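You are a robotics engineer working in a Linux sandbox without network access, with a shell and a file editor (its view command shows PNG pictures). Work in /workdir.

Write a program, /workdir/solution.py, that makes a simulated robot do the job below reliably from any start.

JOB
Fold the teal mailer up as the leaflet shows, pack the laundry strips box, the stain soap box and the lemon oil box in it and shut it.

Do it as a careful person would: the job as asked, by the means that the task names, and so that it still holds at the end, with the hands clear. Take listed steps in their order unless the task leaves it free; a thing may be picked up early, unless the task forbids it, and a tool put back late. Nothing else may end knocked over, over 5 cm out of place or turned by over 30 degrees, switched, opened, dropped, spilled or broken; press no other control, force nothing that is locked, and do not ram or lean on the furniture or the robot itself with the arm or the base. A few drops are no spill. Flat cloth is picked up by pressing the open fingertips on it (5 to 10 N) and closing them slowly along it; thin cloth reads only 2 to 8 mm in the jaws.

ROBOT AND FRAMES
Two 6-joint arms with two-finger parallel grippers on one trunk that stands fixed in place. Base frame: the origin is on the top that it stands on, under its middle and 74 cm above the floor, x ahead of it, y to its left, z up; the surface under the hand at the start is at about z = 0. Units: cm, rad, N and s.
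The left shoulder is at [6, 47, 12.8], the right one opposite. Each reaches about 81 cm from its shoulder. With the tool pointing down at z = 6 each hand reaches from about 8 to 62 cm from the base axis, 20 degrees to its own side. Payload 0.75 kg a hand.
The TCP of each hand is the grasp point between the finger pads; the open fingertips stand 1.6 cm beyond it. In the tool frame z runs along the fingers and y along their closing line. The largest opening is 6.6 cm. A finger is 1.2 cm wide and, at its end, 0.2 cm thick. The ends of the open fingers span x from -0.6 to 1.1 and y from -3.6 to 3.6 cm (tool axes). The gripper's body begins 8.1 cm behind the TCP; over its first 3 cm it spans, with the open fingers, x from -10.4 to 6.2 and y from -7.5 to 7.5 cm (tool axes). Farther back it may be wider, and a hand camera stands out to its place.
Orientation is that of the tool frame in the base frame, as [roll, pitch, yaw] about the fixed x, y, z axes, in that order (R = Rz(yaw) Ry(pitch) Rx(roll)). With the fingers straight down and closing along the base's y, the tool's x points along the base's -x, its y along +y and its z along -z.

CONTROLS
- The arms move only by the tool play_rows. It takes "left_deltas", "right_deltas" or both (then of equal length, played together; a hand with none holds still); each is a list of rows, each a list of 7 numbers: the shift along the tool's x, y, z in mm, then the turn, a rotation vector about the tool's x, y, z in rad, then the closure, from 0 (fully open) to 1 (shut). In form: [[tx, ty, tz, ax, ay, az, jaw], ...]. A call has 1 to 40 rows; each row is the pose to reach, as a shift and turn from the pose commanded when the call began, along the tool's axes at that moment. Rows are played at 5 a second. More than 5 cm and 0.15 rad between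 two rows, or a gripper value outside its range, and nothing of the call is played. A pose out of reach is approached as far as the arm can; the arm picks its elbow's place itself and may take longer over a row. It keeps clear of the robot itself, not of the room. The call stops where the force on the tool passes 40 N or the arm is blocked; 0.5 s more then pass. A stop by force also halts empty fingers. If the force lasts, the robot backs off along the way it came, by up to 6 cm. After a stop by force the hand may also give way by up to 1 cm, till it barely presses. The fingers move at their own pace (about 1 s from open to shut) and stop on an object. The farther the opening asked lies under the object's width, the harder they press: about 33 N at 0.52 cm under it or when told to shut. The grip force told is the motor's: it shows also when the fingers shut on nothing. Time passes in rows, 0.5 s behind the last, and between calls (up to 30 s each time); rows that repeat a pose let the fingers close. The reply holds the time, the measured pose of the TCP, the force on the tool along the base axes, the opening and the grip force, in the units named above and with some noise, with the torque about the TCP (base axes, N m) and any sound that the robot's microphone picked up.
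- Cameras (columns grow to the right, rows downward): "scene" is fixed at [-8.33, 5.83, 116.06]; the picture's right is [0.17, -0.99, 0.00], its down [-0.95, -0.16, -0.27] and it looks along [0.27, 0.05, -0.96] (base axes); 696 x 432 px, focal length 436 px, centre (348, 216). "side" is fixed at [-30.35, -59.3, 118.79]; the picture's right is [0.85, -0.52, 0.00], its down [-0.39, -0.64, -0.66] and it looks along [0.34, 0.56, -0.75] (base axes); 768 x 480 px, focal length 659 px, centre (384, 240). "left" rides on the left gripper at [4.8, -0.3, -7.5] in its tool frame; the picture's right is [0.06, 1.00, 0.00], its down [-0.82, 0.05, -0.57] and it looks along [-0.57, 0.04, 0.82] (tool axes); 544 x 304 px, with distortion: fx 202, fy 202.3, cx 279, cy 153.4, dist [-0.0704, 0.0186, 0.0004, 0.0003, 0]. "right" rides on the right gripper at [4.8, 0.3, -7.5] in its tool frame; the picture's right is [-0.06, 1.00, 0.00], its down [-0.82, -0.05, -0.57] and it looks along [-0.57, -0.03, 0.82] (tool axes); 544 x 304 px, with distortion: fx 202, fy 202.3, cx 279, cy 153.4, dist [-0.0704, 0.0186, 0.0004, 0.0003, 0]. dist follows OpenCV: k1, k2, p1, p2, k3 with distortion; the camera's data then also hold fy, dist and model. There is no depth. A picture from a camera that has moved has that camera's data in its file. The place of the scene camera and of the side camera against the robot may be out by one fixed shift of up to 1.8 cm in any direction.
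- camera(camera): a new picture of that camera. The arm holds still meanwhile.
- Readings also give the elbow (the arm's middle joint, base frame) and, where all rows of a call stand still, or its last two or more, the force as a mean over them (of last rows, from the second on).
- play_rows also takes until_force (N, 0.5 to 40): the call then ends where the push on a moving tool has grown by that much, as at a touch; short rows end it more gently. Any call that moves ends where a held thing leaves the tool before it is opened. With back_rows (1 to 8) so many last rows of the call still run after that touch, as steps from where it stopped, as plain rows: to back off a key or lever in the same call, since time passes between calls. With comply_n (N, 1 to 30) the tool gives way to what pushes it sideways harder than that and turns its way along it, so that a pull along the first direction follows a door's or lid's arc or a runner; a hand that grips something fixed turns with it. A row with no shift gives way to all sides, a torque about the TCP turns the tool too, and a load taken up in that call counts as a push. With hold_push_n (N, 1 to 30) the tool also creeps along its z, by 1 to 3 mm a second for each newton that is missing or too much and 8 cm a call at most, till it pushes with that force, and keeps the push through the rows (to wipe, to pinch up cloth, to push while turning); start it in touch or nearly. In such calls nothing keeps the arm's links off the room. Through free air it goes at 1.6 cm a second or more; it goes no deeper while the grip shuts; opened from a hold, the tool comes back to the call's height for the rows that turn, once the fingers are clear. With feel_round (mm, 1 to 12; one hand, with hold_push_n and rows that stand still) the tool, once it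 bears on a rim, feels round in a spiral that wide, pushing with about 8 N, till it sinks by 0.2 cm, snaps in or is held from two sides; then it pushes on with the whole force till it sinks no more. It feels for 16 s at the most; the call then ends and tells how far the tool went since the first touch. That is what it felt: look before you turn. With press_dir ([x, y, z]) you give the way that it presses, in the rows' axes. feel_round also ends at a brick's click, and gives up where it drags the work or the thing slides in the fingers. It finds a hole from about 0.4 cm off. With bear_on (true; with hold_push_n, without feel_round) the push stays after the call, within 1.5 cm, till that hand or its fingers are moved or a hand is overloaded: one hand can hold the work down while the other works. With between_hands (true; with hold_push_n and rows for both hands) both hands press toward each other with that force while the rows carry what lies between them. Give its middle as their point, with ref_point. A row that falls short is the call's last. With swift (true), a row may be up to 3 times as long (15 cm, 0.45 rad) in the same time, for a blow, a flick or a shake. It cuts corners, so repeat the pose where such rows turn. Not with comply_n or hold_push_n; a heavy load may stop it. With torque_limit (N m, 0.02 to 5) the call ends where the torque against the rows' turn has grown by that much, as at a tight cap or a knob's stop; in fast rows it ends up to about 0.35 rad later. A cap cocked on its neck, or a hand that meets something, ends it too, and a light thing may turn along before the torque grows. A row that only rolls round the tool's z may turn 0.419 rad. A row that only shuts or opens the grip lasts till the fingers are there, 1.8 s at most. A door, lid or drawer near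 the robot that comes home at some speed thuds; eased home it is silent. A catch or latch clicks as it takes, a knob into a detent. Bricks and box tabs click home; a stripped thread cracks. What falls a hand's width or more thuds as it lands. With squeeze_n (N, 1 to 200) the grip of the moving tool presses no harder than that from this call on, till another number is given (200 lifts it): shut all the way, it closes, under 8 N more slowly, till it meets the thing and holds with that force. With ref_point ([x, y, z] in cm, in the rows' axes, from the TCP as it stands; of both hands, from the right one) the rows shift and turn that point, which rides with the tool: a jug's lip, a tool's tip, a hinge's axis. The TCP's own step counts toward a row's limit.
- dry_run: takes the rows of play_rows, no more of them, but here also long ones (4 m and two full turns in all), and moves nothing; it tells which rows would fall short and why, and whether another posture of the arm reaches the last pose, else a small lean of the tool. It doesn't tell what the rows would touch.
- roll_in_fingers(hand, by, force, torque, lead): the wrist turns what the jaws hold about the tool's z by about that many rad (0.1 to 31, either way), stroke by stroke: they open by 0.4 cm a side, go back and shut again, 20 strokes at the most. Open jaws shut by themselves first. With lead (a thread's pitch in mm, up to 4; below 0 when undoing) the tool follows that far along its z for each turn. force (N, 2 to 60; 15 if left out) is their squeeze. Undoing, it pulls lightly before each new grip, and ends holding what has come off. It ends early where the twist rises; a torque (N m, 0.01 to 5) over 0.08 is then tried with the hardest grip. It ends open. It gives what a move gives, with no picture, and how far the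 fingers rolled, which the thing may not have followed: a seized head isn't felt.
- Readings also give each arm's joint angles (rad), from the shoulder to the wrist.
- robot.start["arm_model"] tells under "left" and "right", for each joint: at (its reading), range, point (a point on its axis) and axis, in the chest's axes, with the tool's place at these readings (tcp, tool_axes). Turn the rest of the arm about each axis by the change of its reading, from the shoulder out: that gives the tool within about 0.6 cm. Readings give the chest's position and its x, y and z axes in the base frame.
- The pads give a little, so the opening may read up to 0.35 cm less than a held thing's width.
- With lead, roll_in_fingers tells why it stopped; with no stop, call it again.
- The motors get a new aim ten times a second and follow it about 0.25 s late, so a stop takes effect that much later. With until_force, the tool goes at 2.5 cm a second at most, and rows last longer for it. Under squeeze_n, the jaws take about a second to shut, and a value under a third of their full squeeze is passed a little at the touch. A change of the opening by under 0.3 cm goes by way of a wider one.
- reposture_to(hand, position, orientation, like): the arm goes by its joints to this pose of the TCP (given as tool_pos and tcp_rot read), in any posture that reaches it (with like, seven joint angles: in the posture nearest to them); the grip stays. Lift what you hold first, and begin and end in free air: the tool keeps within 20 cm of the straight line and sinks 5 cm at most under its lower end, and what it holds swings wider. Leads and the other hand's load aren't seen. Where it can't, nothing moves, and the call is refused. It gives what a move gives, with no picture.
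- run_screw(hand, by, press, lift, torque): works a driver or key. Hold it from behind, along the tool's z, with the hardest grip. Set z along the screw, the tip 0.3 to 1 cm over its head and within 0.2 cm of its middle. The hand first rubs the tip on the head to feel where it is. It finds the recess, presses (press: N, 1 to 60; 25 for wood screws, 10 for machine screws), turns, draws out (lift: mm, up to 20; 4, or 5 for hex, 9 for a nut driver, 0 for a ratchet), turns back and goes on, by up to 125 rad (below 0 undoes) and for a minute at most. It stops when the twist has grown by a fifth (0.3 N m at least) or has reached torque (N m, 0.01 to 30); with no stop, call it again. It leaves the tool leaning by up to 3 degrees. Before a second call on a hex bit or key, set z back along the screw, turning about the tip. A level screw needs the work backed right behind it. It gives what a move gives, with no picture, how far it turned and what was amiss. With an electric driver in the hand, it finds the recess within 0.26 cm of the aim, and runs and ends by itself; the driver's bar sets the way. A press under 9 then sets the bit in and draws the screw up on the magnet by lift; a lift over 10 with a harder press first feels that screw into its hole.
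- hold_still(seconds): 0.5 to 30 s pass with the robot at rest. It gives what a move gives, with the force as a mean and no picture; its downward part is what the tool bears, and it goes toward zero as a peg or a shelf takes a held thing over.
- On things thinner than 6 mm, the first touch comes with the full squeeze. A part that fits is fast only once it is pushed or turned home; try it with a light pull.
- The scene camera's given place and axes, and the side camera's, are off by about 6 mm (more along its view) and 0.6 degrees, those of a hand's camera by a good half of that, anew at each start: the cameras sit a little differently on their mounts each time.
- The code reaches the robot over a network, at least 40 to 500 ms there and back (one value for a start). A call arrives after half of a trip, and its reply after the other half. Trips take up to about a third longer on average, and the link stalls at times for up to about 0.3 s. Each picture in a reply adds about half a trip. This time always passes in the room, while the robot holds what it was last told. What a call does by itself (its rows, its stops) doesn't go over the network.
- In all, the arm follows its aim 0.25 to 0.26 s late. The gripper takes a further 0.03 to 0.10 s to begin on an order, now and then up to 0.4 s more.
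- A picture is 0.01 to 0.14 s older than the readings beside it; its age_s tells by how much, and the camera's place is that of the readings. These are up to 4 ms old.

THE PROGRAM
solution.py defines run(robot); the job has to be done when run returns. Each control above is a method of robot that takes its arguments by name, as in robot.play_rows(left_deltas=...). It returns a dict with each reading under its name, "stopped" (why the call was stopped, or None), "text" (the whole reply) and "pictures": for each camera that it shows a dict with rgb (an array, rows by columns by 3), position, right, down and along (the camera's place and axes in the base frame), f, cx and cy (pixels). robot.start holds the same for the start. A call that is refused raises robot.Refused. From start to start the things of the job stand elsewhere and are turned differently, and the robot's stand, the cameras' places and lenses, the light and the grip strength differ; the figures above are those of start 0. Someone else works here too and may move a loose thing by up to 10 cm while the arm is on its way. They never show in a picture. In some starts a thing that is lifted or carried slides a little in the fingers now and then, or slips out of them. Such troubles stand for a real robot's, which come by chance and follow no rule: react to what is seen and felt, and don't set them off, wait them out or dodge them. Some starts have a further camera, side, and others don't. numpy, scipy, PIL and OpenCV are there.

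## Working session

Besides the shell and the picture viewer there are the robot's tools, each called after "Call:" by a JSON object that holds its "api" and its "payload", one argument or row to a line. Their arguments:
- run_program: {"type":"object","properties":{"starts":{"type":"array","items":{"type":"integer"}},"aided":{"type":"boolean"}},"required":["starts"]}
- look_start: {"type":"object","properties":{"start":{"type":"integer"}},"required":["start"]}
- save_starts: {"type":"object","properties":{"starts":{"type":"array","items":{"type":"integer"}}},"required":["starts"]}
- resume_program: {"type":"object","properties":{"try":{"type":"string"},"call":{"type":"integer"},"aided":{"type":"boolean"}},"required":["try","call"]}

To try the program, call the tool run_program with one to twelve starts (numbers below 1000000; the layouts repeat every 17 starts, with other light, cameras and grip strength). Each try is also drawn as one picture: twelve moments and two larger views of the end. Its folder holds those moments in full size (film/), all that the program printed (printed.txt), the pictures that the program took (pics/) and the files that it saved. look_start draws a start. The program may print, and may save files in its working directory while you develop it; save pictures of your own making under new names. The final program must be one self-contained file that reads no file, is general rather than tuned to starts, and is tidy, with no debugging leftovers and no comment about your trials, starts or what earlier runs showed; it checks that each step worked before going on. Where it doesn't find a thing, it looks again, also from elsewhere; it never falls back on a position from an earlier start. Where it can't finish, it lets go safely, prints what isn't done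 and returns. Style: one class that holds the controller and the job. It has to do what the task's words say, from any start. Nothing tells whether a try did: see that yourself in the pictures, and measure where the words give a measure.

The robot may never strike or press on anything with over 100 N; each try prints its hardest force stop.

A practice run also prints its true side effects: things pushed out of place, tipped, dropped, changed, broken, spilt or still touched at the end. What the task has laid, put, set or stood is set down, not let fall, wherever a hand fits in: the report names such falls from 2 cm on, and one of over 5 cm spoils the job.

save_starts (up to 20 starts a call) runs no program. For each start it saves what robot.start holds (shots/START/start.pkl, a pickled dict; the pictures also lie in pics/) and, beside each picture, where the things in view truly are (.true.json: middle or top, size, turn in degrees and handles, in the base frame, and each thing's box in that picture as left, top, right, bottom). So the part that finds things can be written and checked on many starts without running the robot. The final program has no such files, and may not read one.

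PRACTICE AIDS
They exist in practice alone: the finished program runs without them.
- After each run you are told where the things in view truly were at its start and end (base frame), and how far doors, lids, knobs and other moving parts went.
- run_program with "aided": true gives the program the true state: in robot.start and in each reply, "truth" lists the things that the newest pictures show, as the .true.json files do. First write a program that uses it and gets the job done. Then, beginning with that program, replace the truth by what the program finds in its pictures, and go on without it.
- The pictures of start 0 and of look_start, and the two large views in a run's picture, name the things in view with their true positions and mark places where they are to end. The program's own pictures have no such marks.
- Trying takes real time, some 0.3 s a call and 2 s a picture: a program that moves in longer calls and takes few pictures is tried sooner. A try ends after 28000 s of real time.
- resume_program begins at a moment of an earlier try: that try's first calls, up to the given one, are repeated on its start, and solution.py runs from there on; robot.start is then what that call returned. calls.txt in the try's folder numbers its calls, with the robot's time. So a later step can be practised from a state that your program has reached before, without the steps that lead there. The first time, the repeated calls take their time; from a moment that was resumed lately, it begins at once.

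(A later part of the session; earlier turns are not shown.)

```bash
cd /workdir; cat src/f_pack.py; cat dev/debug.py; cat solution.py
```

```text
    # -------------------------------------------------------------------------------- the packing

    def spot(self, name, views, anywhere):
        """Looks for a box near where it was last seen, or all over the table; tells whether it shows."""
        centre, span = (vec(6 + 24 * self.ahead, 0), 45) if anywhere else (self.boxes[name], 13)
        box, score = max((self.find_box(name, [view], centre, span, .4, [BOARD_TOP]) for view in views),
                         key=lambda option: option[1])
        if score > .5:
            self.boxes[name] = box
        return score > .5

    def seek(self, name):
        """Looks for a box with all cameras, from new places too while it doesn't show."""
        for attempt in range(8):
            if attempt:
                target = np.r_[self.boxes.get(name, next(iter(self.boxes.values()), self.place))[:2], 0]
                hand = HANDS[(int(target[1] < 0) + (attempt in (3, 6))) % 2]
                postures = self.random.choice(self.viewpoints(hand, target, (30, 40), (55, 75))[0], 6)
                self.transit(hand, postures[np.argmin(length(postures - self.aim[hand]))], WIDE)
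            views = [self.shoot(camera) for camera in ('scene', *HANDS)]
            if (name in self.boxes and self.spot(name, views, False)
                    or (attempt > 1 or name not in self.boxes) and self.spot(name, views, True)):
                return self.boxes[name]
        raise RuntimeError('the box was not found')

    @staticmethod
    def box_grip(name, x, y, yaw, floor, slant):
        """Pose that holds a box across its width, with the camera toward `yaw`."""
        return vec(x, y, floor + BOXES[name].grip), tool(slope(yaw, slant - 90), slope(yaw, 0)), 0.

    def pick_paths(self, name, slant):
        """Hovering and gripping pose over a box, both ways round."""
        (x, y, yaw, top), size = self.boxes[name], BOXES[name].size
        return [[moved(self.box_grip(name, x, y, yaw + half, top - size[2], slant), rise * UP,
                       opening=min(WIDE, size[1] + 2.2)) for rise in (10, 0)] for half in (0, 180)]

    def pick_path(self, hand, name, slant):
        """The easier way round to pick a box, and its slack."""
        return max(((path, self.posture(hand, path)[1]) for path in self.pick_paths(name, slant)),
                   key=lambda option: option[1])

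    def pick(self, hand, name, slant):
        """Comes down on a box, following it with the hand's camera, and grips it; gives the grip's pose."""
        self.approach(hand, self.pick_path(hand, name, slant)[0])
        self.engaged.append(hand)
        for looks in range(5):
            guess = self.boxes[name]
            box, score = self.find_box(name, [self.shoot(hand)], guess, 3, .12, (0, BOARD_TOP))
            if score < .5:
                raise InterruptedError('the box does not show under the hand')
            self.boxes[name] = box
            grip = min((path[1] for path in self.pick_paths(name, slant)),
                       key=lambda pose: abs(pose[1] - self.pose(hand)[1]).sum())
            if looks and length((box - guess)[:2]) < .5:
                break
            self.follow(hand, [moved(grip, 4 * UP)], step=2)
        self.follow(hand, [moved(grip, 2.5 * UP), grip], step=.8)
        if forward(hand, self.joints(hand))[0][2] > grip[0][2] + .55:
            raise InterruptedError('a finger came down on something')
        self.jaws(hand, 0, squeeze=20)
        if not self.holds(hand, name):
            raise InterruptedError('the box is not square in the fingers')
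        return moved(grip, opening=0.)

    def holds(self, hand, name):
        return self.opening[hand] < .1 and abs(self.width(hand) - BOXES[name].size[1] + .15) < .4

    def in_mailer(self, box):
        """A box's u, v and its turn from the mailer's v axis."""
        u, v, _ = self.unplaced(box[:3])
        return vec(u, v, (box[2] - self.place[2]) % 180 - 90)

    def vacancy(self, name):
        """Where across the mailer a box goes, and the height of what it is to lie on."""
        def gap(u):
            return min((abs(u - at) - BOXES[other].size[:2] @ abs(vec(sin(yaw), cos(yaw))) / 2
                        for other, (at, _, yaw) in self.packed.items()), default=np.inf) - box.size[1] / 2

        box = BOXES[name]
        u = box.u if box.lean else max(np.arange(-2, 2, .1), key=gap)
        return u, 2 * MID + (1.7 if gap(u) < .15 else 0)

    def berth(self, name, slant, v=BOX_V):
        """Path down into the mailer; the outer boxes lean so that the hand keeps off the side walls."""
        (u, floor), box = self.vacancy(name), BOXES[name]
        level = self.box_grip(name, u, v, 90, floor + .05, slant)
        down = swung(level, vec(u - np.sign(box.lean) * box.size[1] / 2, 0, floor), V, -box.lean)
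        return [[moved(level, (-u / 3, -2, 10.5))], [moved(down, (0, -.8, 8)), moved(down, 2.5 * UP)], [down]]

    def placing(self, name):
        """Ways to set a box down in the mailer with a grip that can also pick it."""
        card, ways = self.card(), []
        for side, slant in product(SIDES, (15, 28)):
            stages = [[moved(pose, opening=BOXES[name].size[1]) for pose in stage] for stage in self.berth(name, slant)]
            way = self.way(side, stages, cKDTree(card))
            ways.append(way._replace(margin=min(way.margin, self.pick_path(way.hand, name, slant)[1] / 12)))
        return ways, [], card

    def carry(self, hand, name, slant):
        """Takes the gripped box to the mailer, sees how it sits in the fingers by then, and sets it down."""
        box, (u, floor) = BOXES[name], self.vacancy(name)
        self.approach(hand, self.on_table(sum(self.berth(name, slant), [])))
        self.glance()
        tip = forward(hand, self.joints(hand))[0]
        held, score = self.find_box(name, [self.shoot(hand)], tip, 2, .12, tip[2] - box.grip - vec(0, .3, .6))
        slid = self.in_mailer(held)[1] - self.unplaced(tip)[1] if score > .5 else 0
        (over,), near, down = self.berth(name, slant, BOX_V - slid)
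        self.work(hand, near, fragile=True)
        self.work(hand, down, step=.5, fragile=True)
        self.jaws(hand, box.size[1] + (.8 if box.lean else .4))
        self.boxes[name] = np.r_[placed(vec(u, BOX_V, 0)[None], self.place)[0, :2], self.place[2] + 90, floor]
        self.work(hand, [moved(pose, opening=self.opening[hand]) for pose in near[::-1]] + [moved(over, opening=WIDE)])
        self.engaged.remove(hand)
        self.glance()
        lying, score = self.find_box(name, [self.shoot(hand)], self.boxes[name], 3, .12, [floor])
        if score > .4:
            self.packed[name] = self.in_mailer(lying)

    def put_back(self, hand, name, grip):
        """After a mishap: lowers the box to where it was picked, or notes where it left the fingers."""
        self.reposture(hand, self.joints(hand))
        point, rotation, _ = self.pose(hand)
        if self.holds(hand, name):
            self.follow(hand, [(np.maximum(point, (-np.inf, -np.inf, 11)), rotation, 0.)], fragile=True)
            self.approach(hand, [moved(grip, 10 * UP), grip])
            self.follow(hand, [grip], step=.8, fragile=True)
        else:
            self.boxes[name][:2] = point[:2]

    def pack(self, name):
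        room = self.room

        def step(_):
            box = self.seek(name)
            if (abs(self.in_mailer(box)[:2]) < (HALF_U, HALF_V)).all():
                self.packed[name] = self.in_mailer(box)
                return
            self.room = np.minimum(room, length(ROOM_POINTS - (*box[:2], 0)) - 6)
            way, = self.arrange(lambda: self.placing(name))
            self.room = room
            hand, slant = way.hand, 90 + np.degrees(np.arcsin(way.stages[0][0][1][2, 2]))
            self.make_room(way)
            grip = self.pick(hand, name, slant)
            try:
                self.follow(hand, [moved(grip, 10 * UP)], fragile=True)
                self.carry(hand, name, slant)
            except self.snags:
                self.put_back(hand, name, grip)
                raise

        self.pursue(step, lambda: name in self.packed, tries=7)
        self.room = room

    # ------------------------------------------------------------------------------ the whole job

    def steps(self):
        names = {1: 'right', -1: 'left'}
        return [('find the blank and pull it into the open', self.survey),
                ('lift the front wall off the table', self.prise_front),
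                ('raise the back wall', self.raise_back),
                ('raise the front wall', self.raise_front),
                *((f'fold in the {names[side]} {end} ear', partial(self.fold_ear, end, side))
                  for side in SIDES for end in ('back', 'front')),
                *((f'fold the {names[side]} side wall', partial(self.fold_side, side)) for side in SIDES),
                *((f'pack the {name} box', partial(self.pack, name)) for name in BOXES),
                ('fold the tuck flap', self.crease_tuck),
                *((f'fold the {names[side]} wing', partial(self.crease_wing, side)) for side in SIDES),
                ('shut the lid', self.shut_lid)]

    def run(self):
        steps = self.steps()
        for number, (_, step) in enumerate(steps):
            try:
                step()
            except (RuntimeError, *self.snags) as failure:
                self.let_go()
                print(f'Stopped, since {failure}. Not done:', '; '.join(what for what, _ in steps[number:]))
                return
        print('The mailer is folded, packed and shut.')


def run(robot):
    MailerJob(robot).run()
import sys, json, pickle, time, traceback, os, builtins
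sys.path.insert(0,'/workdir/dev')
import importlib, job
from job import *
np.set_printoptions(precision=2,suppress=True,linewidth=170)
LONG={'front':'front wall','back':'back wall','lid':'lid','tuck':'tuck flap'}; SH={'front':'F','back':'B','lid':'Lid','tuck':'Tk'}
for s,n in((1,'right'),(-1,'left')):
    c=n[0].upper()
    for k,l,sh in(('outer','outer wall',c+'o'),('top','wall top',c+'t'),('inner','inner wall',c+'i'),('front ear','front ear','e'+c+'F'),('back ear','back ear','e'+c+'B'),('wing','lid wing','w'+c)):
        LONG[k,s]=f'{n} {l}'; SH[k,s]=sh
KEEP=('picture','camera','read')
class Debug(MailerJob):
    def __init__(s,robot,out='log.txt'):
        super().__init__(robot); s.n=0; s.T={}; s.out=open(out,'w'); s.records=[]; s.fresh={}; s.t0=time.process_time(); s.told={}; s.pics=[]; s.calls=[]
        job.print=s.log
        s.note(robot.start)
    def log(s,*a): builtins.print(s.n,*a,file=s.out,flush=True)
    def note(s,r):
        for t in r.get('truth') or []: s.T[t['name']]=t; s.fresh[t['name']]=t
    def call(s,control,**k):
        try: r=super().call(control,**k)
        except s.robot.Refused as e: s.n+=1; s.log('  REFUSED',control,str(e)[:200]); raise
        s.n+=1; s.note(s.reading); s.calls.append(dict(n=s.n,control=control,reading={kk:v for kk,v in s.reading.items() if kk not in('pictures','text')},aim=dict(s.aim),place=s.place.copy(),errors=s.errors.copy()))
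        if r: s.log('  STOP',control,r[:110],[v for kk,v in s.reading.items() if 'out of reach' in kk])
        if s.reading.get('heard'): s.log('  heard',s.reading['heard'])
        return r
    def shoot(s,camera):
        real=s.robot
        class Tap:
            def camera(_,camera):
                r=real.camera(camera=camera); s.note(r); return r
        s.robot=Tap()
        try: v=super().shoot(camera)
        finally: s.robot=real
        s.n+=1; v['n']=s.n
        s.pics.append(dict(n=s.n,camera=camera,read=v['read'],picture={k:x for k,x in v['picture'].items() if k!='rgb'},png=cv2.imencode('.png',v['picture']['rgb'])[1] if CFG.get('png') else None))
        return v
    def state(s): return dict(place=s.place.copy(),angle=dict(s.angle),errors=s.errors.copy())
    def report(s,tag):
        m=s.fresh.get('teal mailer') or s.T.get('teal mailer'); t=''
        if m:
            d=vec(*m['centre'][:2],m['yaw'])-s.place; d[2]=wrap(d[2]); t=f" off {d[0]:.1f},{d[1]:.1f},{d[2]:.0f}"+(f" tilt {m['tilt']}" if m['tilt'] else '')
        out=[]
        for k,l in LONG.items():
            tr=s.fresh.get('teal mailer '+l); e=s.angle[k]
            if tr and (abs(tr['now']-e)>6 or abs(tr['now']-s.told.get(k,0))>6): out.append(f"{SH[k]}={e:.0f}/{tr['now']:.0f}"); s.told[k]=tr['now']
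            elif not tr and abs(e-s.told.get(k,0))>8: out.append(f"{SH[k]}={e:.0f}"); s.told[k]=e
        s.log(tag,f"{s.place[0]:.1f},{s.place[1]:.1f},{s.place[2]:.0f}"+t,' '.join(out))
    def track(s,views,unsure=()):
        rec=dict(ns=[v['n'] for v in views],before=s.state(),unsure=unsure,truth=dict(s.fresh)); s.records.append(rec)
        try: super().track(views,unsure)
        finally:
            rec['after']=s.state(); s.report('look' if not s.engaged and len(s.watching)==2 else ' glance')
            if CFG.get('cheat'):
                for k,l in LONG.items():
                    tr=s.fresh.get('teal mailer '+l)
                    if tr and abs(tr['now']-s.angle[k])>CFG['cheat']: s.log('  CHEAT',SH[k],f"{s.angle[k]:.0f}->{tr['now']:.0f}"); s.angle[k]=tr['now']
            s.fresh={}
    def fit(s,views,*a,learn=False,**k):
        rec=dict(ns=[v['n'] for v in views],before=s.state(),truth=dict(s.fresh),learn=True)
        r=super().fit(views,*a,learn=learn,**k)
        if learn:
            s.records.append(rec); rec['after']=s.state(); s.report(f'calib {r[0]} {r[1]:.2f}'); s.fresh={}
            if CFG.get('verbose'): s.log('  L',s.errors[:12],'\n    R',s.errors[12:24],'\n    S',s.errors[24:])
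        return r
    def free_way(s,hand,*a,**k):
        r=super().free_way(hand,*a,**k)
        if r[1]>.3: s.log(f'  tight transit {hand} {-r[1]:.1f}')
        return r
    def plan(s,works,holds,*a):
        st,ways,ex=super().plan(works,holds,*a); p=s.place if st is None else st
        s.log('  plan','stay' if st is None else st,f'c{ex:.1f}',*[f"{w.hand}#{[id(x) for x in L].index(id(w))}/{len(L)} m{w.margin:.1f} r{s.reach(w,p[None])[0]:.1f}" for w,L in zip(ways,(works,holds))])
        return st,ways,ex
    def take_hold(s,way,push):
        super().take_hold(way,push); s.log('   hold',way.hand[0],way.stages[2][-1][0],way.stages[2][-1][1][:,2],'w',s.width(way.hand),'F',np.round(s.reading[way.hand+'_force']))
    def slide(s,goal):
        a=s.place; super().slide(goal); s.log('   slid',a,'->',s.place)
    def follow(s,hand,path,push=0,*a,**k):
        super().follow(hand,path,push,*a,**k)
        if CFG.get('verbose'): s.ts(hand)
    def ts(s,hand,tag=''):
        M=turn(UP,s.place[2]); P,R=forward(hand,s.joints(hand))[:2]; a,Ra,_=s.pose(hand)
        s.log('   ',tag,hand[0],np.round((P-s.place*(1,1,0))@M,1),'err',np.round((P-a)@M,2),'r',np.round(Rotation.from_matrix(R@Ra.T).as_rotvec(degrees=True)@M,1),'F',np.round(vec(*s.reading[hand+'_force'])@M),'w',s.width(hand),'g',s.reading[hand+'_gripper_force'])
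    def snap(s,name,*cams):
        ims=[cv2.resize(s.robot.camera(camera=c)['pictures'][c]['rgb'][...,::-1],(544,304)) for c in cams]; s.n+=len(cams); cv2.imwrite(name+'.png',np.hstack(ims))
    def find_box(s,name,views,centre,span,step,floors):
        b,sc=super().find_box(name,views,centre,span,step,floors); t=s.T.get(name+' box')
        if span<5 or CFG.get('verbose'): s.log('  box',name,views[0]['camera'],b,f'{sc:.2f}',*(('off',vec(*t['centre'][:2],t['yaw'],t['foot_top_z'][1])-b) if t else ()))
        return b,sc
    def save(s,name):
        d={k:v for k,v in s.__dict__.items() if k not in('robot','out','records','pics','calls','reading','survey_views','t0','snags')}
        if d['room'] is not None: d['room']=d['room'].astype(np.float16)
        pickle.dump(d,open(name,'wb'))
    def load(s,name):
        s.__dict__.update(pickle.load(open(name,'rb'))); s.room=s.room.astype(float); s.room=np.pad(s.room,((0,0),(0,0),(0,ROOM_CELLS[2]-s.room.shape[2])),'edge'); s.ahead=1 if s.hand_at[1]=='right' else -1; s.known=s.known if len(s.known)>1 else {'lid':2.*(s.angle['back']>20),**{(k,sd):a for k,a in FINISHED.items() for sd in s.latched}}; s.scene_eye=vec(-8,6,116) if s.scene_eye is None else s.scene_eye
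    def steps(s):
        def wrapped(i,what,f):
            def g():
                if i: s.save(f'cp{i:02d}.pkl')
                s.log(f'== {i} {what}  cpu {time.process_time()-s.t0:.0f}')
                f()
            return what,g
        L=[wrapped(i,*x) for i,x in enumerate(super().steps())]
        return L[CFG.get('first',0):CFG.get('last',99)+1]
CFG={}
def main(robot):
    CFG.clear(); CFG.update(json.load(open('/workdir/dev/cfg.json')))
    for job_ in CFG.pop('jobs',[]):
        run,n=job_['at']; t=[float(l.split()[1]) for l in open(f'/workdir/runs/{run}/calls.txt') if l.split()[0]==str(n)][0]
        if abs(t-robot.start['time_s'])<job_.get('tol',1.5): CFG.update(job_); CFG['load']=f"/workdir/runs/{run}/cp{job_['cp']:02d}.pkl"; CFG.setdefault('first',job_['cp']); CFG['n']=n
    b=Debug(robot)
    try:
        if CFG.get('load'): b.load(CFG['load']); b.n=CFG.get('n',b.n); b.look()
        if CFG.get('exp'): exec(open(CFG['exp']).read(),dict(globals(),b=b))
        else: b.run()
        b.save(f"cp{min(CFG.get('last',98)+1,99):02d}.pkl")
    except Exception: b.log(traceback.format_exc()[-1500:])
    b.log(f'cpu {time.process_time()-b.t0:.0f}')
    pickle.dump((b.records,b.pics,b.calls),open('records.pkl','wb'))
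import sys
sys.path.insert(0,'/workdir/dev')
def run(robot):
    import debug
    debug.main(robot)
```

```bash
cd /workdir; for r in 073_start3 073_start14; do echo $r; sed -n '/== 10/,$p' runs/$r/log.txt | cut -c1-220; done; cat tmp/tr.py tmp/calls.py; ls runs/073_start3
```

```text
073_start3
534 == 10 pack the laundry strips box  cpu 101
537   plan stay c0.8 right#0/4 m0.8 r0.8
540   box laundry strips right [ 26.8   -7.56 157.     2.5 ] 0.91 off [   0.4     0.16 -181.      0.  ]
542   box laundry strips right [ 26.8   -7.56 157.5    2.5 ] 0.85 off [   0.4     0.16 -181.5     0.  ]
549  glance 43.0,-6.3,-90 off 0.2,-0.1,-0 wR=7/0
553 Starting the step afresh: the mailer has moved
562 look 43.0,-6.5,-89 off 0.2,0.1,-1 
565   plan stay c0.9 right#0/4 m1.4 r1.1
568   box laundry strips right [ 26.44  -7.48 157.5    2.5 ] 0.93 off [   0.46    0.18 -180.5     0.  ]
570   box laundry strips right [ 26.32  -7.36 158.     2.5 ] 0.85 off [   0.58    0.06 -181.      0.  ]
577  glance 43.1,-6.3,-89 off 0.1,-0.1,-1 
578   box laundry strips right [41.75 -9.88  0.5  12.07] 0.64 off [ 0.65  0.18 -0.5   0.73]
585  glance 43.1,-6.3,-89 off 0.1,-0.1,-1 
586   box laundry strips right [ 43.78 -11.22   1.     1.9 ] 0.79 off [ 0.52  0.02  0.   -0.  ]
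591 look 43.0,-6.5,-90 off 0.2,0.1,-0 
591 == 11 pack the stain soap box  cpu 108
594   plan stay c0.9 right#0/4 m1.3 r1.3
597   box stain soap right [ 23.08 -15.96 157.     1.7 ] 0.92 off [   0.52    0.16 -181.      0.9 ]
599   box stain soap right [ 23.08 -15.96 157.     1.7 ] 0.90 off [   0.52    0.16 -181.      0.9 ]
606  glance 43.0,-6.8,-88 off 0.2,0.4,-2 
607   box stain soap right [41.3  -2.64  0.   11.54] 0.27 off [   0.5     0.24 -180.      0.66]
614  glance 43.0,-6.4,-89 off 0.2,-0.0,-1 
615   box stain soap right [43.35 -1.37  2.    2.  ] 0.85 off [   0.45    0.07 -181.      0.  ]
620 look 42.8,-6.5,-89 off 0.4,0.1,-1 
620 == 12 pack the lemon oil box  cpu 111
623   plan stay c0.9 right#0/4 m1.8 r1.6
626   box lemon oil right [ 19.6  -23.68 157.     2.6 ] 0.95 off [   0.6     0.18 -181.      0.  ]
628   box lemon oil right [ 19.48 -23.68 157.     2.6 ] 0.93 off [   0.72    0.18 -181.      0.  ]
635  glance 42.9,-6.2,-89 off 0.3,-0.2,-1 
636   box lemon oil right [41.01 -6.24  0.   12.37] 0.46 off [   0.39    0.14 -180.      0.63]
643  glance 42.9,-6.2,-89 off 0.4,-0.2,-1 
644   box lemon oil right [43.15 -5.9   0.    2.  ] 0.92 off [   0.55    0.1  -180.      0.  ]
649 look 43.0,-6.4,-89 off 0.3,0.0,-1 
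649 == 13 fold the tuck flap  cpu 115
649   plan stay c0.7 right#0/4 m1.1 r0.7 left#7/12 m1.4 r1.4
657  glance 43.1,-6.2,-88 off 0.2,-0.2,-2 
660    hold l [-9.95  0.5   4.2 ] [ 0.    0.71 -0.71] w 0.88 F [-4.  4. 10.]
679 look 43.3,-6.4,-89 off 0.2,0.0,-0 Tk=73/70
679 == 14 fold the right wing  cpu 119
679   plan [  43.5  -10.  -105. ] c1.0 right#0/1 m1.1 r1.1 left#4/6 m1.3 r1.3
684  glance 43.3,-6.6,-88 off 0.2,0.2,-1 
687    hold r [9.95 0.5  4.2 ] [ 0.    0.71 -0.71] w 0.88 F [-1. -2.  1.]
698 look 42.8,-9.7,-105 off 0.4,0.1,0 
698    slid [ 43.32  -6.44 -88.95] -> [  42.84   -9.7  -105.17]
698   plan stay c0.9 right#0/1 m1.1 r1.1 left#0/6 m1.8 r1.8
706  glance 43.0,-9.5,-104 off 0.2,-0.1,-1 
709    hold l [-9.95 -1.3   4.2 ] [ 0.    0.42 -0.91] w 0.83 F [-4.  7. 11.]
726 look 42.8,-9.5,-108 off 0.4,0.1,-0 Lid=2/7 wR=13/15
726   plan stay c0.9 right#0/1 m1.1 r1.1 left#0/6 m1.3 r1.3
736  glance 42.9,-9.3,-107 off 0.3,-0.1,-1 
739    hold l [-9.95 -1.3   4.2 ] [ 0.    0.42 -0.91] w 0.88 F [-4.  4. 11.]
757 look 43.4,-9.3,-106 off 0.4,0.0,-1 wR=102/102
757 == 15 fold the left wing  cpu 130
757   plan [ 46.   -7.5 -75. ] c1.0 left#0/1 m1.2 r1.0 right#3/6 m1.1 r1.1
762  glance 43.4,-9.3,-106 off 0.4,0.0,-1 
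765    hold r [ 9.95 -1.3   4.2 ] [ 0.    0.42 -0.91] w 0.83 F [-2. -1.  3.]
777 look 46.0,-7.1,-75 off 0.5,0.0,0 
777    slid [  43.39   -9.35 -106.4 ] -> [ 46.02  -7.12 -75.01]
777   plan stay c0.8 left#0/1 m1.2 r0.8 right#5/6 m0.9 r0.9
786  glance 46.1,-6.9,-76 off 0.4,-0.2,1 
789    hold r [ 9.95 -2.    4.2 ] [ 0.    0.17 -0.98] w 0.84 F [-2. -1. 15.]
808 look 46.3,-7.2,-76 off 0.5,0.3,-1 wL=100/102
808 == 16 shut the lid  cpu 135
808   plan [ 43.5   0.  -45. ] c1.0 left#6/8 m3.0 r1.0
815  glance 46.2,-6.8,-76 off 0.6,-0.1,-1 
818    hold l [-9.95 -1.3   4.2 ] [ 0.    0.42 -0.91] w 0.84 F [-1.  1.  4.]
830 look 43.2,-0.0,-45 off 0.4,0.1,-1 
830    slid [ 46.35  -7.2  -76.  ] -> [ 43.15  -0.04 -44.99]
830   plan stay c1.0 left#6/8 m3.0 r1.2
838  glance 42.9,0.1,-46 off 0.7,0.0,0 
849 look 43.3,-0.0,-45 off 0.6,0.1,-1 Lid=90/83 Tk=90/95
849 The mailer is folded, packed and shut.
849 cpu 143
073_start14
461 == 10 pack the laundry strips box  cpu 77
464   plan stay c1.0 right#1/4 m1.0 r1.0
466   box laundry strips right [ 23.2 -23.2  19.5   2.5] 0.82 off [   0.5   -0.1 -179.5    0. ]
468   box laundry strips right [ 23.2 -23.2  19.5   2.5] 0.94 off [   0.5   -0.1 -179.5    0. ]
476  glance 43.0,0.7,-89 off 0.5,-0.2,-1 
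477   box laundry strips right [41.81 -2.77  1.   11.77] 0.73 off [ 0.39 -0.13  0.    0.73]
484  glance 43.0,0.7,-90 off 0.5,-0.2,-0 
485   box laundry strips right [43.45 -4.26  0.5   1.9 ] 0.87 off [ 0.45 -0.14 -0.5  -0.  ]
490 look 43.2,0.6,-90 off 0.3,-0.1,-0 
490 == 11 pack the stain soap box  cpu 81
493   plan [ 43.5   0.  -75. ] c1.0 right#1/4 m1.1 r1.1
498  glance 43.2,0.6,-89 off 0.3,-0.1,-1 
501    hold r [ 9.95 -1.3   4.2 ] [ 0.    0.42 -0.91] w 0.86 F [-1.  1.  4.]
511 look 43.4,0.1,-75 off 0.3,-0.2,0 
511    slid [ 43.16   0.65 -89.67] -> [ 43.42   0.06 -75.06]
511   plan stay c1.0 right#1/4 m1.1 r1.1
513   box stain soap right [ 20.04 -14.64  19.5    2.6 ] 0.92 off [   0.56   -0.06 -179.5     0.  ]
515   box stain soap right [ 20.04 -14.64  19.5    2.6 ] 0.88 off [   0.56   -0.06 -179.5     0.  ]
523  glance 43.1,0.1,-75 off 0.6,-0.2,-0 
524   box stain soap right [40.88  3.52 15.   10.77] 0.22 off [ 0.52 -0.12  0.    0.43]
531  glance 43.0,0.1,-75 off 0.7,-0.2,-0 
532   box stain soap right [42.09  5.25 14.    2.  ] 0.68 off [ 0.41 -0.05  0.    0.  ]
537 look 43.4,0.1,-75 off 0.3,-0.2,0 
537 == 12 pack the lemon oil box  cpu 86
540   plan stay c1.0 right#0/4 m2.1 r1.1
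543   box lemon oil right [17.32 -6.52 20.    2.6 ] 0.93 off [   0.48   -0.18 -180.      0.  ]
545   box lemon oil right [17.32 -6.52 20.    2.6 ] 0.85 off [   0.48   -0.18 -180.      0.  ]
552  glance 43.0,0.2,-75 off 0.7,-0.3,-0 
553   box lemon oil right [41.94 -0.32 14.5  12.18] 0.58 off [   0.46   -0.08 -180.5     0.72]
560  glance 43.0,0.1,-75 off 0.7,-0.2,-0 
561   box lemon oil right [43.46  0.25 15.    2.  ] 0.94 off [   0.54   -0.05 -180.      0.  ]
566 look 43.4,0.1,-75 off 0.3,-0.2,0 
566 == 13 fold the tuck flap  cpu 90
566   plan [ 38.5  -5.  -75. ] c1.0 right#0/4 m1.1 r1.1 left#10/12 m1.4 r1.4
571  glance 43.0,-0.0,-75 off 0.7,-0.1,-0 
574    hold r [ 9.95 -1.3   4.2 ] [ 0.    0.42 -0.91] w 0.84 F [-0. -1.  3.]
585 look 38.8,-4.6,-75 off 0.2,-0.1,-0 
585    slid [ 43.38   0.06 -75.03] -> [ 38.79  -4.59 -74.53]
585   plan stay c1.0 right#0/4 m1.1 r1.0 left#8/12 m1.2 r1.2
593  glance 38.3,-4.5,-75 off 0.7,-0.2,-0 
596    hold l [-9.95 -2.    4.2 ] [ 0.    0.17 -0.98] w 0.86 F [ 1. -2. 12.]
615 look 38.8,-4.5,-75 off 0.2,-0.1,-0 Tk=70/71
615 == 14 fold the right wing  cpu 95
615   plan [  38.5   -2.5 -105. ] c1.0 right#0/1 m1.1 r1.1 left#1/6 m1.4 r1.4
620  glance 38.5,-4.5,-74 off 0.5,-0.1,-1 
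623    hold r [9.95 0.5  4.2 ] [ 0.    0.71 -0.71] w 0.87 F [-2. -2.  0.]
634 look 38.1,-2.3,-105 off 0.6,-0.2,-0 
634    slid [ 38.76  -4.45 -74.58] -> [  38.15   -2.33 -104.55]
634   plan stay c1.0 right#0/1 m1.1 r1.1 left#4/6 m1.4 r1.4
643  glance 38.1,-2.3,-104 off 0.6,-0.2,-1 
646    hold l [-9.95  0.5   4.2 ] [ 0.    0.71 -0.71] w 0.87 F [-4.  5. 13.]
662 look 38.2,-2.4,-106 off 0.5,-0.3,-0 wR=96/95
662 == 15 fold the left wing  cpu 100
662   plan [ 36.   0. -90.] c1.0 left#0/1 m1.1 r1.0 right#1/6 m1.4 r1.1
667  glance 38.2,-2.5,-105 off 0.5,-0.2,-1 
670    hold r [9.95 0.5  4.2 ] [ 0.    0.71 -0.71] w 0.87 F [-1.  0.  3.]
680 look 35.9,-0.0,-91 off 0.6,-0.3,-0 
680    slid [  38.18   -2.45 -105.55] -> [ 35.86  -0.04 -90.75]
680   plan stay c0.9 left#0/1 m1.1 r0.9 right#1/6 m1.4 r1.1
688  glance 35.7,-0.1,-90 off 0.8,-0.2,-1 
691    hold r [9.95 0.5  4.2 ] [ 0.    0.71 -0.71] w 0.86 F [-3. -3. 12.]
707 look 36.2,0.6,-89 off 0.2,-0.3,-0 wL=105/102
707 == 16 shut the lid  cpu 105
707   plan [ 36.    2.5 -60. ] c1.0 left#6/8 m3.0 r1.4
712  glance 36.1,0.5,-89 off 0.3,-0.2,-0 
715    hold l [-9.95 -1.3   4.2 ] [ 0.    0.42 -0.91] w 0.85 F [-0.  0.  7.]
726 look 35.9,2.4,-60 off 0.2,-0.2,0 
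726    slid [ 36.21   0.59 -88.85] -> [ 35.85   2.38 -60.11]
726   plan stay c1.0 left#6/8 m3.1 r1.4
732  glance 35.8,2.6,-60 off 0.3,-0.4,0 
733   STOP play_rows stopped in row 21 (left hand): the held thing left the tool; the commanded pose is now the measured one []
744 look 36.6,2.6,-61 off 0.2,-0.1,-0 Lid=92/80 Tk=88/96
744 The mailer is folded, packed and shut.
744 cpu 112
import sys; sys.path.insert(0,'/workdir/dev')
from debug import *
import glob
d=glob.glob(f'/workdir/runs/{sys.argv[1]}*')[0]; C=pickle.load(open(d+'/records.pkl','rb'))[2]; a,z=int(sys.argv[2]),int(sys.argv[3]); last={}
for c in C:
    if a<=c['n']<=z:
        T={t['name']:t for t in c['reading'].get('truth') or []}; out=[]
        for k,l in LONG.items():
            t=T.get('teal mailer '+l)
            if t and abs(t['now']-last.get(k,0))>1: out.append(f"{SH[k]}={t['now']:.0f}"); last[k]=t['now']
        m=T.get('teal mailer'); print(c['n'],m and (m['centre'],m['yaw'],m['tilt']),*out)
import sys; sys.path.insert(0,'/workdir/dev')
from debug import *
import glob
d=glob.glob(f'/workdir/runs/{sys.argv[1]}*')[0]; C=pickle.load(open(d+'/records.pkl','rb'))[2]; a,z=int(sys.argv[3]),int(sys.argv[4])
for c in C:
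    if a<=c['n']<=z:
        for h in HANDS:
            if h[0] not in sys.argv[2]: continue
            r=c['reading']; q=np.degrees(np.delete(r[h+'_joint angles'],2))*JOINT_SIGN[h]+c['errors'][ERRORS_OF[h]][:6]; P,R=forward(h,q)[:2]; A,Ra=forward(h,c['aim'][h])[:2]; M=turn(UP,c['place'][2])
            print(c['n'],c['control'][:4],h[0],np.round((P-c['place']*(1,1,0))@M,2),'e',np.round((P-A)@M,2),'r',np.round(Rotation.from_matrix(R@Ra.T).as_rotvec(degrees=True)@M,1),'F',np.round(vec(*r[h+'_force'])@M),'w',r[h+'_grip_width'],'g',r[h+'_gripper_force'],np.round(q) if len(sys.argv)>5 else '',(r.get('stopped') or '')[:40])
calls.txt
cp01.pkl
cp02.pkl
cp03.pkl
cp04.pkl
cp05.pkl
cp06.pkl
cp07.pkl
cp08.pkl
cp09.pkl
cp10.pkl
cp11.pkl
cp12.pkl
cp13.pkl
cp14.pkl
cp15.pkl
cp16.pkl
cp99.pkl
film
film.png
log.txt
pics
printed.txt
records.pkl
solution.py
```

```bash
cd /workdir; python tmp/calls.py 073_start3 l 836 849; python tmp/tr.py 073_start3 836 849;  python tmp/calls.py 073_start14 l 730 744; python tmp/tr.py 073_start14 730 744; cat runs/072_start5/log.txt | tail -20 | cut -c1-200; cat dev/x_close.py; ls runs/073_start3/pics | tail -8; cat tmp/v.py
```

```text
839 play l [ 0.17 -2.81  9.95] e [0.17 0.29 3.03] r [-3.6 -1.  -0.1] F [ 5. -1.  5.] w 6.57 g 0.3  
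840 play l [ 0.35 -3.06  8.25] e [0.35 0.04 1.33] r [-0.1 -1.3  0.1] F [-9.  1.  9.] w 6.58 g 0.4  
841 play l [ 0.34 -3.2   8.23] e [ 0.34 -0.1   1.3 ] r [ 0.7 -1.3 -0.5] F [-0. -1. 20.] w 6.58 g 0.4  
842 play l [ 0.05 -3.42 12.14] e [ 0.05 -0.32  0.21] r [-0.2 -0.3 -0.5] F [ 0. -0. -2.] w 6.57 g 0.1  
843 repo l [ 0.13 -3.43 12.5 ] e [ 0.08 -0.01  0.36] r [ 0.  -0.2 -0.1] F [ 3. -1. -1.] w 6.57 g 0.1  
844 play l [-2.7  -3.86 20.17] e [0.02 0.07 0.05] r [-0.  -0.2 -0.4] F [-0. -0. -2.] w 6.57 g 0.1  
845 repo l [-16.57  -5.01  18.35] e [0.09 0.01 0.03] r [-0.1  0.1 -0. ] F [ 4. -2.  2.] w 6.57 g 0.0  
846 repo l [-16.62  -5.02  18.28] e [ 0.04  0.   -0.04] r [-0.   0.1 -0.1] F [ 4. -2.  2.] w 6.57 g 0.0  
839 ([43.8, 0.2, 0.2], -46.0, 0) F=88 B=89 Lid=71 Tk=100 Rt=82 wR=102 Lo=90 Lt=84 Li=96 eLF=90 wL=102
840 ([43.9, 0.1, 0.2], -46.0, 0) Lid=83 Tk=95
841 ([43.9, 0.1, 0.2], -46.0, 0)
842 ([43.9, 0.1, 0.2], -46.0, 0)
843 ([43.9, 0.1, 0.2], -46.0, 0)
844 ([43.9, 0.1, 0.2], -46.0, 0) eLB=90
845 ([43.9, 0.1, 0.2], -46.0, 0)
846 ([43.9, 0.1, 0.2], -46.0, 0) eRF=90
733 play l [ 0.03  1.88 16.01] e [0.03 4.86 8.92] r [-30.3  -2.3   0.5] F [-4. -2.  2.] w 5.7 g 0.4  stopped in row 21 (left hand): the held 
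734 repo l [ 0.1   1.82 16.17] e [ 0.07 -0.06  0.16] r [-0.5 -0.1 -0.2] F [-1. -0.  2.] w 5.71 g 1.0  
735 play l [ 0.47 -3.08  8.2 ] e [ 0.47 -0.09  1.11] r [ 0.4 -1.5 -0.5] F [-2. -1. 14.] w 6.59 g 0.1  
736 play l [ 0.45 -3.11  8.15] e [ 0.45 -0.13  1.06] r [ 0.7 -1.6 -1. ] F [-1. -1. 23.] w 6.6 g 0.0  
737 play l [-0.03 -2.99 11.97] e [-0.03 -0.01 -0.11] r [ 0.2 -0.1 -0.1] F [ 0.  0. -2.] w 6.6 g 0.0  
738 repo l [ 0.07 -3.09 12.11] e [ 0.1  -0.1   0.14] r [-0.1 -0.4 -0.3] F [ 4. -1.  0.] w 6.6 g 0.0  
739 play l [-2.79 -3.43 19.92] e [-0.    0.02 -0.05] r [ 0.1  0.1 -0.1] F [-0. -0. -2.] w 6.6 g 0.1  
740 repo l [-12.22  -7.47  21.11] e [ 0.04 -0.04 -0.01] r [-0.2 -0.  -0. ] F [ 5. -1.  0.] w 6.6 g 0.0  
741 repo l [-12.33  -7.32  21.04] e [-0.08  0.12 -0.07] r [0.2 0.3 0. ] F [ 4. -1.  0.] w 6.6 g 0.2  
733 ([35.5, 1.9, 0.2], -61.0, 0) F=85 B=91 Lid=10 Tk=112 Rt=80 wR=94 Lo=90 Lt=81 Li=98 eLB=90 wL=102
734 ([35.5, 1.9, 0.2], -61.0, 0) Tk=110
735 ([37.0, 2.3, 0.2], -61.0, 0) Lid=81 Tk=96 eRF=90
736 ([37.0, 2.3, 0.2], -61.0, 0) wL=103
737 ([36.8, 2.5, 0.2], -61.0, 0) Lid=80 wL=102
738 ([36.8, 2.5, 0.2], -61.0, 0)
739 ([36.8, 2.5, 0.2], -61.0, 0)
740 ([36.8, 2.5, 0.2], -61.0, 0)
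741 ([36.8, 2.5, 0.2], -61.0, 0)
718    slid [ 43.86   4.91 -75.48] -> [ 43.24   4.51 -45.05]
718   plan stay c1.0 left#6/8 m3.1 r1.7
725  glance 43.2,4.6,-45 off 0.1,-0.1,0 
725 89.52830698657196 1.9999778659324041 49.13960745736415
725 start B 89 lid 1 tuck 51 wings 96 96 at [ 0.12 -0.    0.2 ] -45.0 0 w 6.62 g 0.1
726 bend 0 B 89 lid 4 tuck 63 wings 96 96 at [ 0.12 -0.    0.2 ] -45.0 0 w 6.11 g 0.5
727 bend 3 B 89 lid 8 tuck 81 wings 96 96 at [ 0.12 -0.    0.2 ] -45.0 0 w 6.1 g 0.6
728 bend 6 B 89 lid 12 tuck 103 wings 96 96 at [ 0.12 -0.    0.2 ] -45.0 0 w 6.11 g 1.0
729 bend 9 B 89 lid 14 tuck 115 wings 96 96 at [ 0.12 -0.    0.2 ] -45.0 0 w 5.81 g 3.8
730 lower 0 B 89 lid 21 tuck 115 wings 96 96 at [ 0.12 -0.    0.2 ] -45.0 0 w 5.75 g 1.8
731 lower 3 B 89 lid 33 tuck 115 wings 96 96 at [ 0.12 -0.    0.2 ] -45.0 0 w 5.75 g 2.2
732 lower 6 B 89 lid 46 tuck 115 wings 96 96 at [ 0.12 -0.    0.2 ] -45.0 0 w 5.86 g 4.5
733 lower 9 B 89 lid 59 tuck 115 wings 96 96 at [ 0.12 -0.    0.2 ] -45.0 0 w 5.85 g 5.2
734 lower 12 B 89 lid 69 tuck 115 wings 96 96 at [-0.03  0.14  0.2 ] -46.0 0 w 5.77 g 3.3
735 press 0 B 89 lid 69 tuck 100 wings 96 96 at [0.04 0.64 0.2 ] -46.0 0 w 6.4 g 1.3
736 press 3 B 89 lid 70 tuck 100 wings 96 96 at [0.04 0.64 0.2 ] -46.0 0 w 6.35 g 0.4
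737 press 6 B 89 lid 71 tuck 99 wings 96 96 at [0.04 0.64 0.2 ] -46.0 0 w 6.35 g 0.1
738 press 9 B 89 lid 87 tuck 92 wings 96 96 at [0.04 0.64 0.2 ] -46.0 0 w 6.62 g 0.1
739 press 12 B 89 lid 93 tuck 87 wings 96 96 at [0.11 0.57 0.2 ] -46.0 0 w 6.62 g 0.1
739 cpu 4
def tr(tag):
    T=b.T; g=lambda l:T.get('teal mailer '+l,{}).get('now',-99); m=T['teal mailer']
    b.log(tag,f"B {g('back wall'):.0f} lid {g('lid'):.0f} tuck {g('tuck flap'):.0f} wings {g('right lid wing'):.0f} {g('left lid wing'):.0f} at",b.unplaced(vec(*m['centre'])),m['yaw'],m['tilt'],'w',b.width(hand),'g',b.reading[hand+'_gripper_force'])
(hand,(_,bend,lower,press),*_),=b.set_up(b.closing)
b.log(b.angle['back'],b.angle['lid'],b.angle['tuck']); tr('start')
for name,stage in (('bend',bend),('lower',lower),('press',press)):
    for k in range(0,len(stage),3):
        b.work(hand,stage[k:k+3]); tr(f'{name} {k}')
875_right.json
875_right.png
884_scene.json
884_scene.png
885_left.json
885_left.png
886_right.json
886_right.png
import sys; sys.path.insert(0,'/workdir/dev')
from replay import *
b=open_run(sys.argv[1]); rows=[]
for n in map(int,sys.argv[2:]):
    rec=[r for r in b.recs if r['ns'][-1]==n][0]; restore(b,rec['after']); ims=[]
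    for k in rec['ns'][-3:]:
        v=view(b,k)
        if v['camera']=='scene':
            im=draw(b,v,2); c=np.int32(b.pixels(v,placed(vec(0,5,0)[None],b.place))[0]*2); x=int(np.clip(c[0]-220,0,im.shape[1]-440)); y=int(np.clip(c[1]-190,0,im.shape[0]-380)); im=im[y:y+380,x:x+440]
        else: im=draw(b,v,1.25)
        ims.append(im)
    rows.append(np.hstack(ims))
cv2.imwrite('/workdir/tmp/a.png',np.vstack(rows))
```

```bash
cd /workdir; python tmp/tr.py 073_start3 738 757 | cut -c1-150; python tmp/calls.py 073_start3 r 740 748; python tmp/tr.py 073_start3 788 800| cut -c1-150; python tmp/calls.py 073_start3 l 790 796; python tmp/tr.py 073_start14 645 656| cut -c1-150;python tmp/calls.py 073_start14 r 647 653; python tmp/tr.py 073_start14 690 700| cut -c1-150; python tmp/calls.py 073_start14 l 692 698
```

```text
738 ([43.2, -9.2, 0.2], -108.0, 0) F=88 B=91 Lid=7 Rt=83 wR=15 Lo=90 Lt=84 Li=96 eLF=90 eLB=90
739 ([43.2, -9.2, 0.2], -108.0, 0)
740 ([43.6, -9.1, 0.3], -106.0, 1) Lid=3 Tk=69 eRB=90 wR=172
741 ([43.7, -9.2, 0.3], -106.0, 1)
742 ([43.7, -9.2, 0.2], -106.0, 0) wR=143
743 ([43.7, -9.2, 0.2], -106.0, 0)
744 ([43.7, -9.2, 0.2], -106.0, 0) B=89 wR=102
745 ([43.7, -9.2, 0.2], -107.0, 0)
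746 ([43.8, -9.3, 0.2], -107.0, 0)
747 ([43.8, -9.3, 0.2], -107.0, 0)
748 ([43.8, -9.3, 0.2], -107.0, 0)
749 ([43.8, -9.3, 0.2], -107.0, 0) Ro=90 Ri=96 eRF=90
750 ([43.8, -9.3, 0.2], -107.0, 0)
751 ([43.8, -9.3, 0.2], -107.0, 0)
752 ([43.8, -9.3, 0.2], -107.0, 0)
753 ([43.8, -9.3, 0.2], -107.0, 0)
754 ([43.8, -9.3, 0.2], -107.0, 0)
740 play r [ 5.05  6.03 13.27] e [0.05 0.07 0.03] r [ 0.5 -0.3  0.2] F [ 5. -5.  3.] w 0.76 g 9.9  
741 play r [ 5.06  6.17 13.26] e [0.06 0.21 0.02] r [ 0.6 -0.3  0.2] F [ 3. -2.  2.] w 0.76 g 10.4  
742 play r [ 4.93  6.17 13.2 ] e [-0.07  0.21 -0.04] r [ 0.5 -0.1  0.2] F [ 1. -2.  1.] w 6.6 g 0.1  
743 repo r [ 4.92  6.17 13.22] e [-0.01  0.    0.02] r [ 0.2 -0.1  0.1] F [ 3. -3.  1.] w 6.6 g 0.0  
744 play r [12.32  6.07 16.29] e [-0.13  0.04 -0.15] r [0. 0. 0.] F [-1.  4. -2.] w 6.6 g 0.0  
745 repo r [12.35  5.94 16.22] e [-0.09 -0.09 -0.21] r [-0.1 -0.1  0.2] F [-2.  4. -1.] w 6.6 g 0.0  
746 play r [12.35  5.94 16.22] e [-0.09 -0.09 -0.21] r [-0.1 -0.1  0.2] F [-1.  3. -2.] w 6.6 g 0.1  
747 play r [12.35  5.94 16.22] e [-0.09 -0.09 -0.21] r [-0.1 -0.1  0.2] F [-2.  4. -2.] w 6.6 g 0.0  
748 play r [12.38  5.88 16.24] e [-0.07 -0.14 -0.2 ] r [-0.1 -0.1  0.2] F [-2.  3. -2.] w 6.6 g 0.1  
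788 ([46.5, -6.8, 0.2], -76.0, 0) F=88 B=89 Lid=4 Ro=90 Rt=82 Ri=98 eRF=90 eRB=90 wR=102 Lt=84
789 ([46.5, -6.8, 0.2], -76.0, 0)
790 ([46.7, -6.8, 0.2], -76.0, 0) Tk=68 eLB=90 wL=172
791 ([46.8, -6.9, 0.2], -77.0, 0)
792 ([46.8, -6.9, 0.2], -77.0, 0) wL=140
793 ([46.8, -6.9, 0.2], -77.0, 0)
794 ([46.8, -6.9, 0.2], -77.0, 0) wL=102
795 ([46.8, -6.9, 0.2], -77.0, 0)
796 ([46.8, -6.9, 0.2], -77.0, 0)
797 ([46.8, -6.9, 0.2], -77.0, 0)
798 ([46.8, -6.9, 0.2], -77.0, 0)
799 ([46.8, -6.9, 0.2], -77.0, 0)
800 ([46.8, -6.9, 0.2], -77.0, 0)
790 play l [-5.02  6.08 13.27] e [-0.02  0.12  0.03] r [ 0.2 -0.  -0.2] F [-6. -5.  2.] w 0.73 g 9.6  
791 play l [-4.97  6.13 13.29] e [0.03 0.17 0.05] r [ 0.3 -0.1 -0.2] F [-4. -3.  1.] w 0.73 g 9.5  
792 play l [-4.98  6.07 13.13] e [ 0.02  0.11 -0.11] r [ 0.3  0.1 -0.4] F [-1. -1. -0.] w 6.62 g 0.1  
793 repo l [-4.99  6.06 13.09] e [-0.01 -0.01 -0.03] r [ 0.   0.1 -0. ] F [-3. -3.  1.] w 6.62 g 0.0  
794 play l [-12.47   5.97  16.33] e [ 0.02  0.   -0.04] r [ 0.4 -0.2 -0.1] F [ 4.  4. -1.] w 6.62 g 0.1  
795 repo l [-12.54   5.85  16.22] e [-0.05 -0.12 -0.16] r [ 0.3 -0.  -0.3] F [ 4.  3. -2.] w 6.62 g 0.0  
796 play l [-12.54   5.85  16.22] e [-0.05 -0.12 -0.16] r [ 0.3 -0.  -0.3] F [ 4.  3. -2.] w 6.62 g 0.1  
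645 ([38.7, -2.5, 0.2], -105.0, 0) F=86 B=87 Lid=1 eRB=90 Lo=90 Lt=82 Li=98 eLF=90 eLB=90
646 ([38.7, -2.6, 0.2], -105.0, 0)
647 ([38.6, -2.6, 0.2], -106.0, 1) Tk=70 Rt=81 wR=172
648 ([38.6, -2.6, 0.2], -106.0, 0)
649 ([38.6, -2.6, 0.2], -106.0, 0) Lid=-1 wR=141
650 ([38.6, -2.6, 0.2], -106.0, 0)
651 ([38.6, -2.7, 0.2], -106.0, 0) B=90 wR=95
652 ([38.7, -2.7, 0.2], -106.0, 0)
653 ([38.7, -2.7, 0.2], -106.0, 0)
654 ([38.7, -2.7, 0.2], -106.0, 0)
655 ([38.7, -2.7, 0.2], -106.0, 0)
656 ([38.7, -2.7, 0.2], -106.0, 0) Ro=90 Ri=99 eRF=90
647 play r [ 5.1   5.93 13.21] e [ 0.1  -0.03 -0.03] r [-0.  -0.2 -0.1] F [ 5. -3.  2.] w 0.81 g 11.3  
648 play r [ 5.06  5.97 13.19] e [ 0.06  0.01 -0.06] r [-0.  -0.2 -0.1] F [ 4. -3.  2.] w 0.81 g 11.6  
649 play r [ 5.04  5.96 13.15] e [ 0.04 -0.01 -0.09] r [ 0.1 -0.4  0.1] F [ 3. -3.  1.] w 6.62 g 0.0  
650 repo r [ 5.04  6.01 13.09] e [-0.    0.06 -0.06] r [ 0.  -0.1  0. ] F [ 4. -4.  1.] w 6.62 g 0.1  
651 play r [12.48  5.7  16.3 ] e [-0.06 -0.12 -0.13] r [-0.2 -0.1  0.2] F [-3.  3. -1.] w 6.62 g 0.1  
652 repo r [12.48  5.66 16.31] e [-0.06 -0.16 -0.12] r [-0.2 -0.1  0.3] F [-3.  2. -1.] w 6.62 g 0.1  
653 play r [12.48  5.66 16.31] e [-0.06 -0.16 -0.12] r [-0.2 -0.1  0.3] F [-2.  2. -1.] w 6.62 g 0.0  
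690 ([36.5, 0.0, 0.2], -91.0, 0) F=86 B=90 Ro=90 Rt=81 Ri=100 eRF=90 eRB=90 wR=95
691 ([36.5, 0.1, 0.2], -90.0, 0)
692 ([36.3, 0.2, 0.2], -89.0, 0) Tk=70 Lt=82 eLB=90 wL=172
693 ([36.3, 0.2, 0.2], -89.0, 0)
694 ([36.3, 0.2, 0.2], -89.0, 0) wL=140
695 ([36.3, 0.2, 0.2], -89.0, 0)
696 ([36.3, 0.2, 0.2], -89.0, 0) wL=102
697 ([36.4, 0.3, 0.2], -89.0, 0)
698 ([36.4, 0.3, 0.2], -89.0, 0)
699 ([36.4, 0.3, 0.2], -89.0, 0)
700 ([36.4, 0.3, 0.2], -89.0, 0) Lid=-1
692 play l [-5.34  6.21 13.14] e [-0.34  0.24 -0.1 ] r [0.1 0.5 0.4] F [-6. -6.  1.] w 0.8 g 9.1  
693 play l [-5.29  6.29 13.18] e [-0.29  0.33 -0.06] r [0.1 0.4 0.4] F [-3. -2. -0.] w 0.8 g 8.9  
694 play l [-5.39  6.33 13.11] e [-0.39  0.37 -0.13] r [-0.   0.6  0.5] F [-1. -1. -0.] w 6.59 g 0.6  
695 repo l [-5.39  6.35 13.1 ] e [-0.01  0.01 -0.02] r [ 0.1  0.1 -0.1] F [-1. -3.  2.] w 6.59 g 0.1  
696 play l [-12.95   6.06  16.28] e [-0.07 -0.06 -0.14] r [ 0. -0. -0.] F [ 2.  5. -1.] w 6.58 g 0.1  
697 repo l [-12.96   5.98  16.24] e [-0.08 -0.14 -0.19] r [-0.   0.  -0.2] F [ 2.  4. -2.] w 6.58 g 0.2  
698 play l [-12.99   6.02  16.24] e [-0.12 -0.11 -0.19] r [-0.   0.  -0.1] F [ 2.  5. -2.] w 6.58 g 0.1  
```

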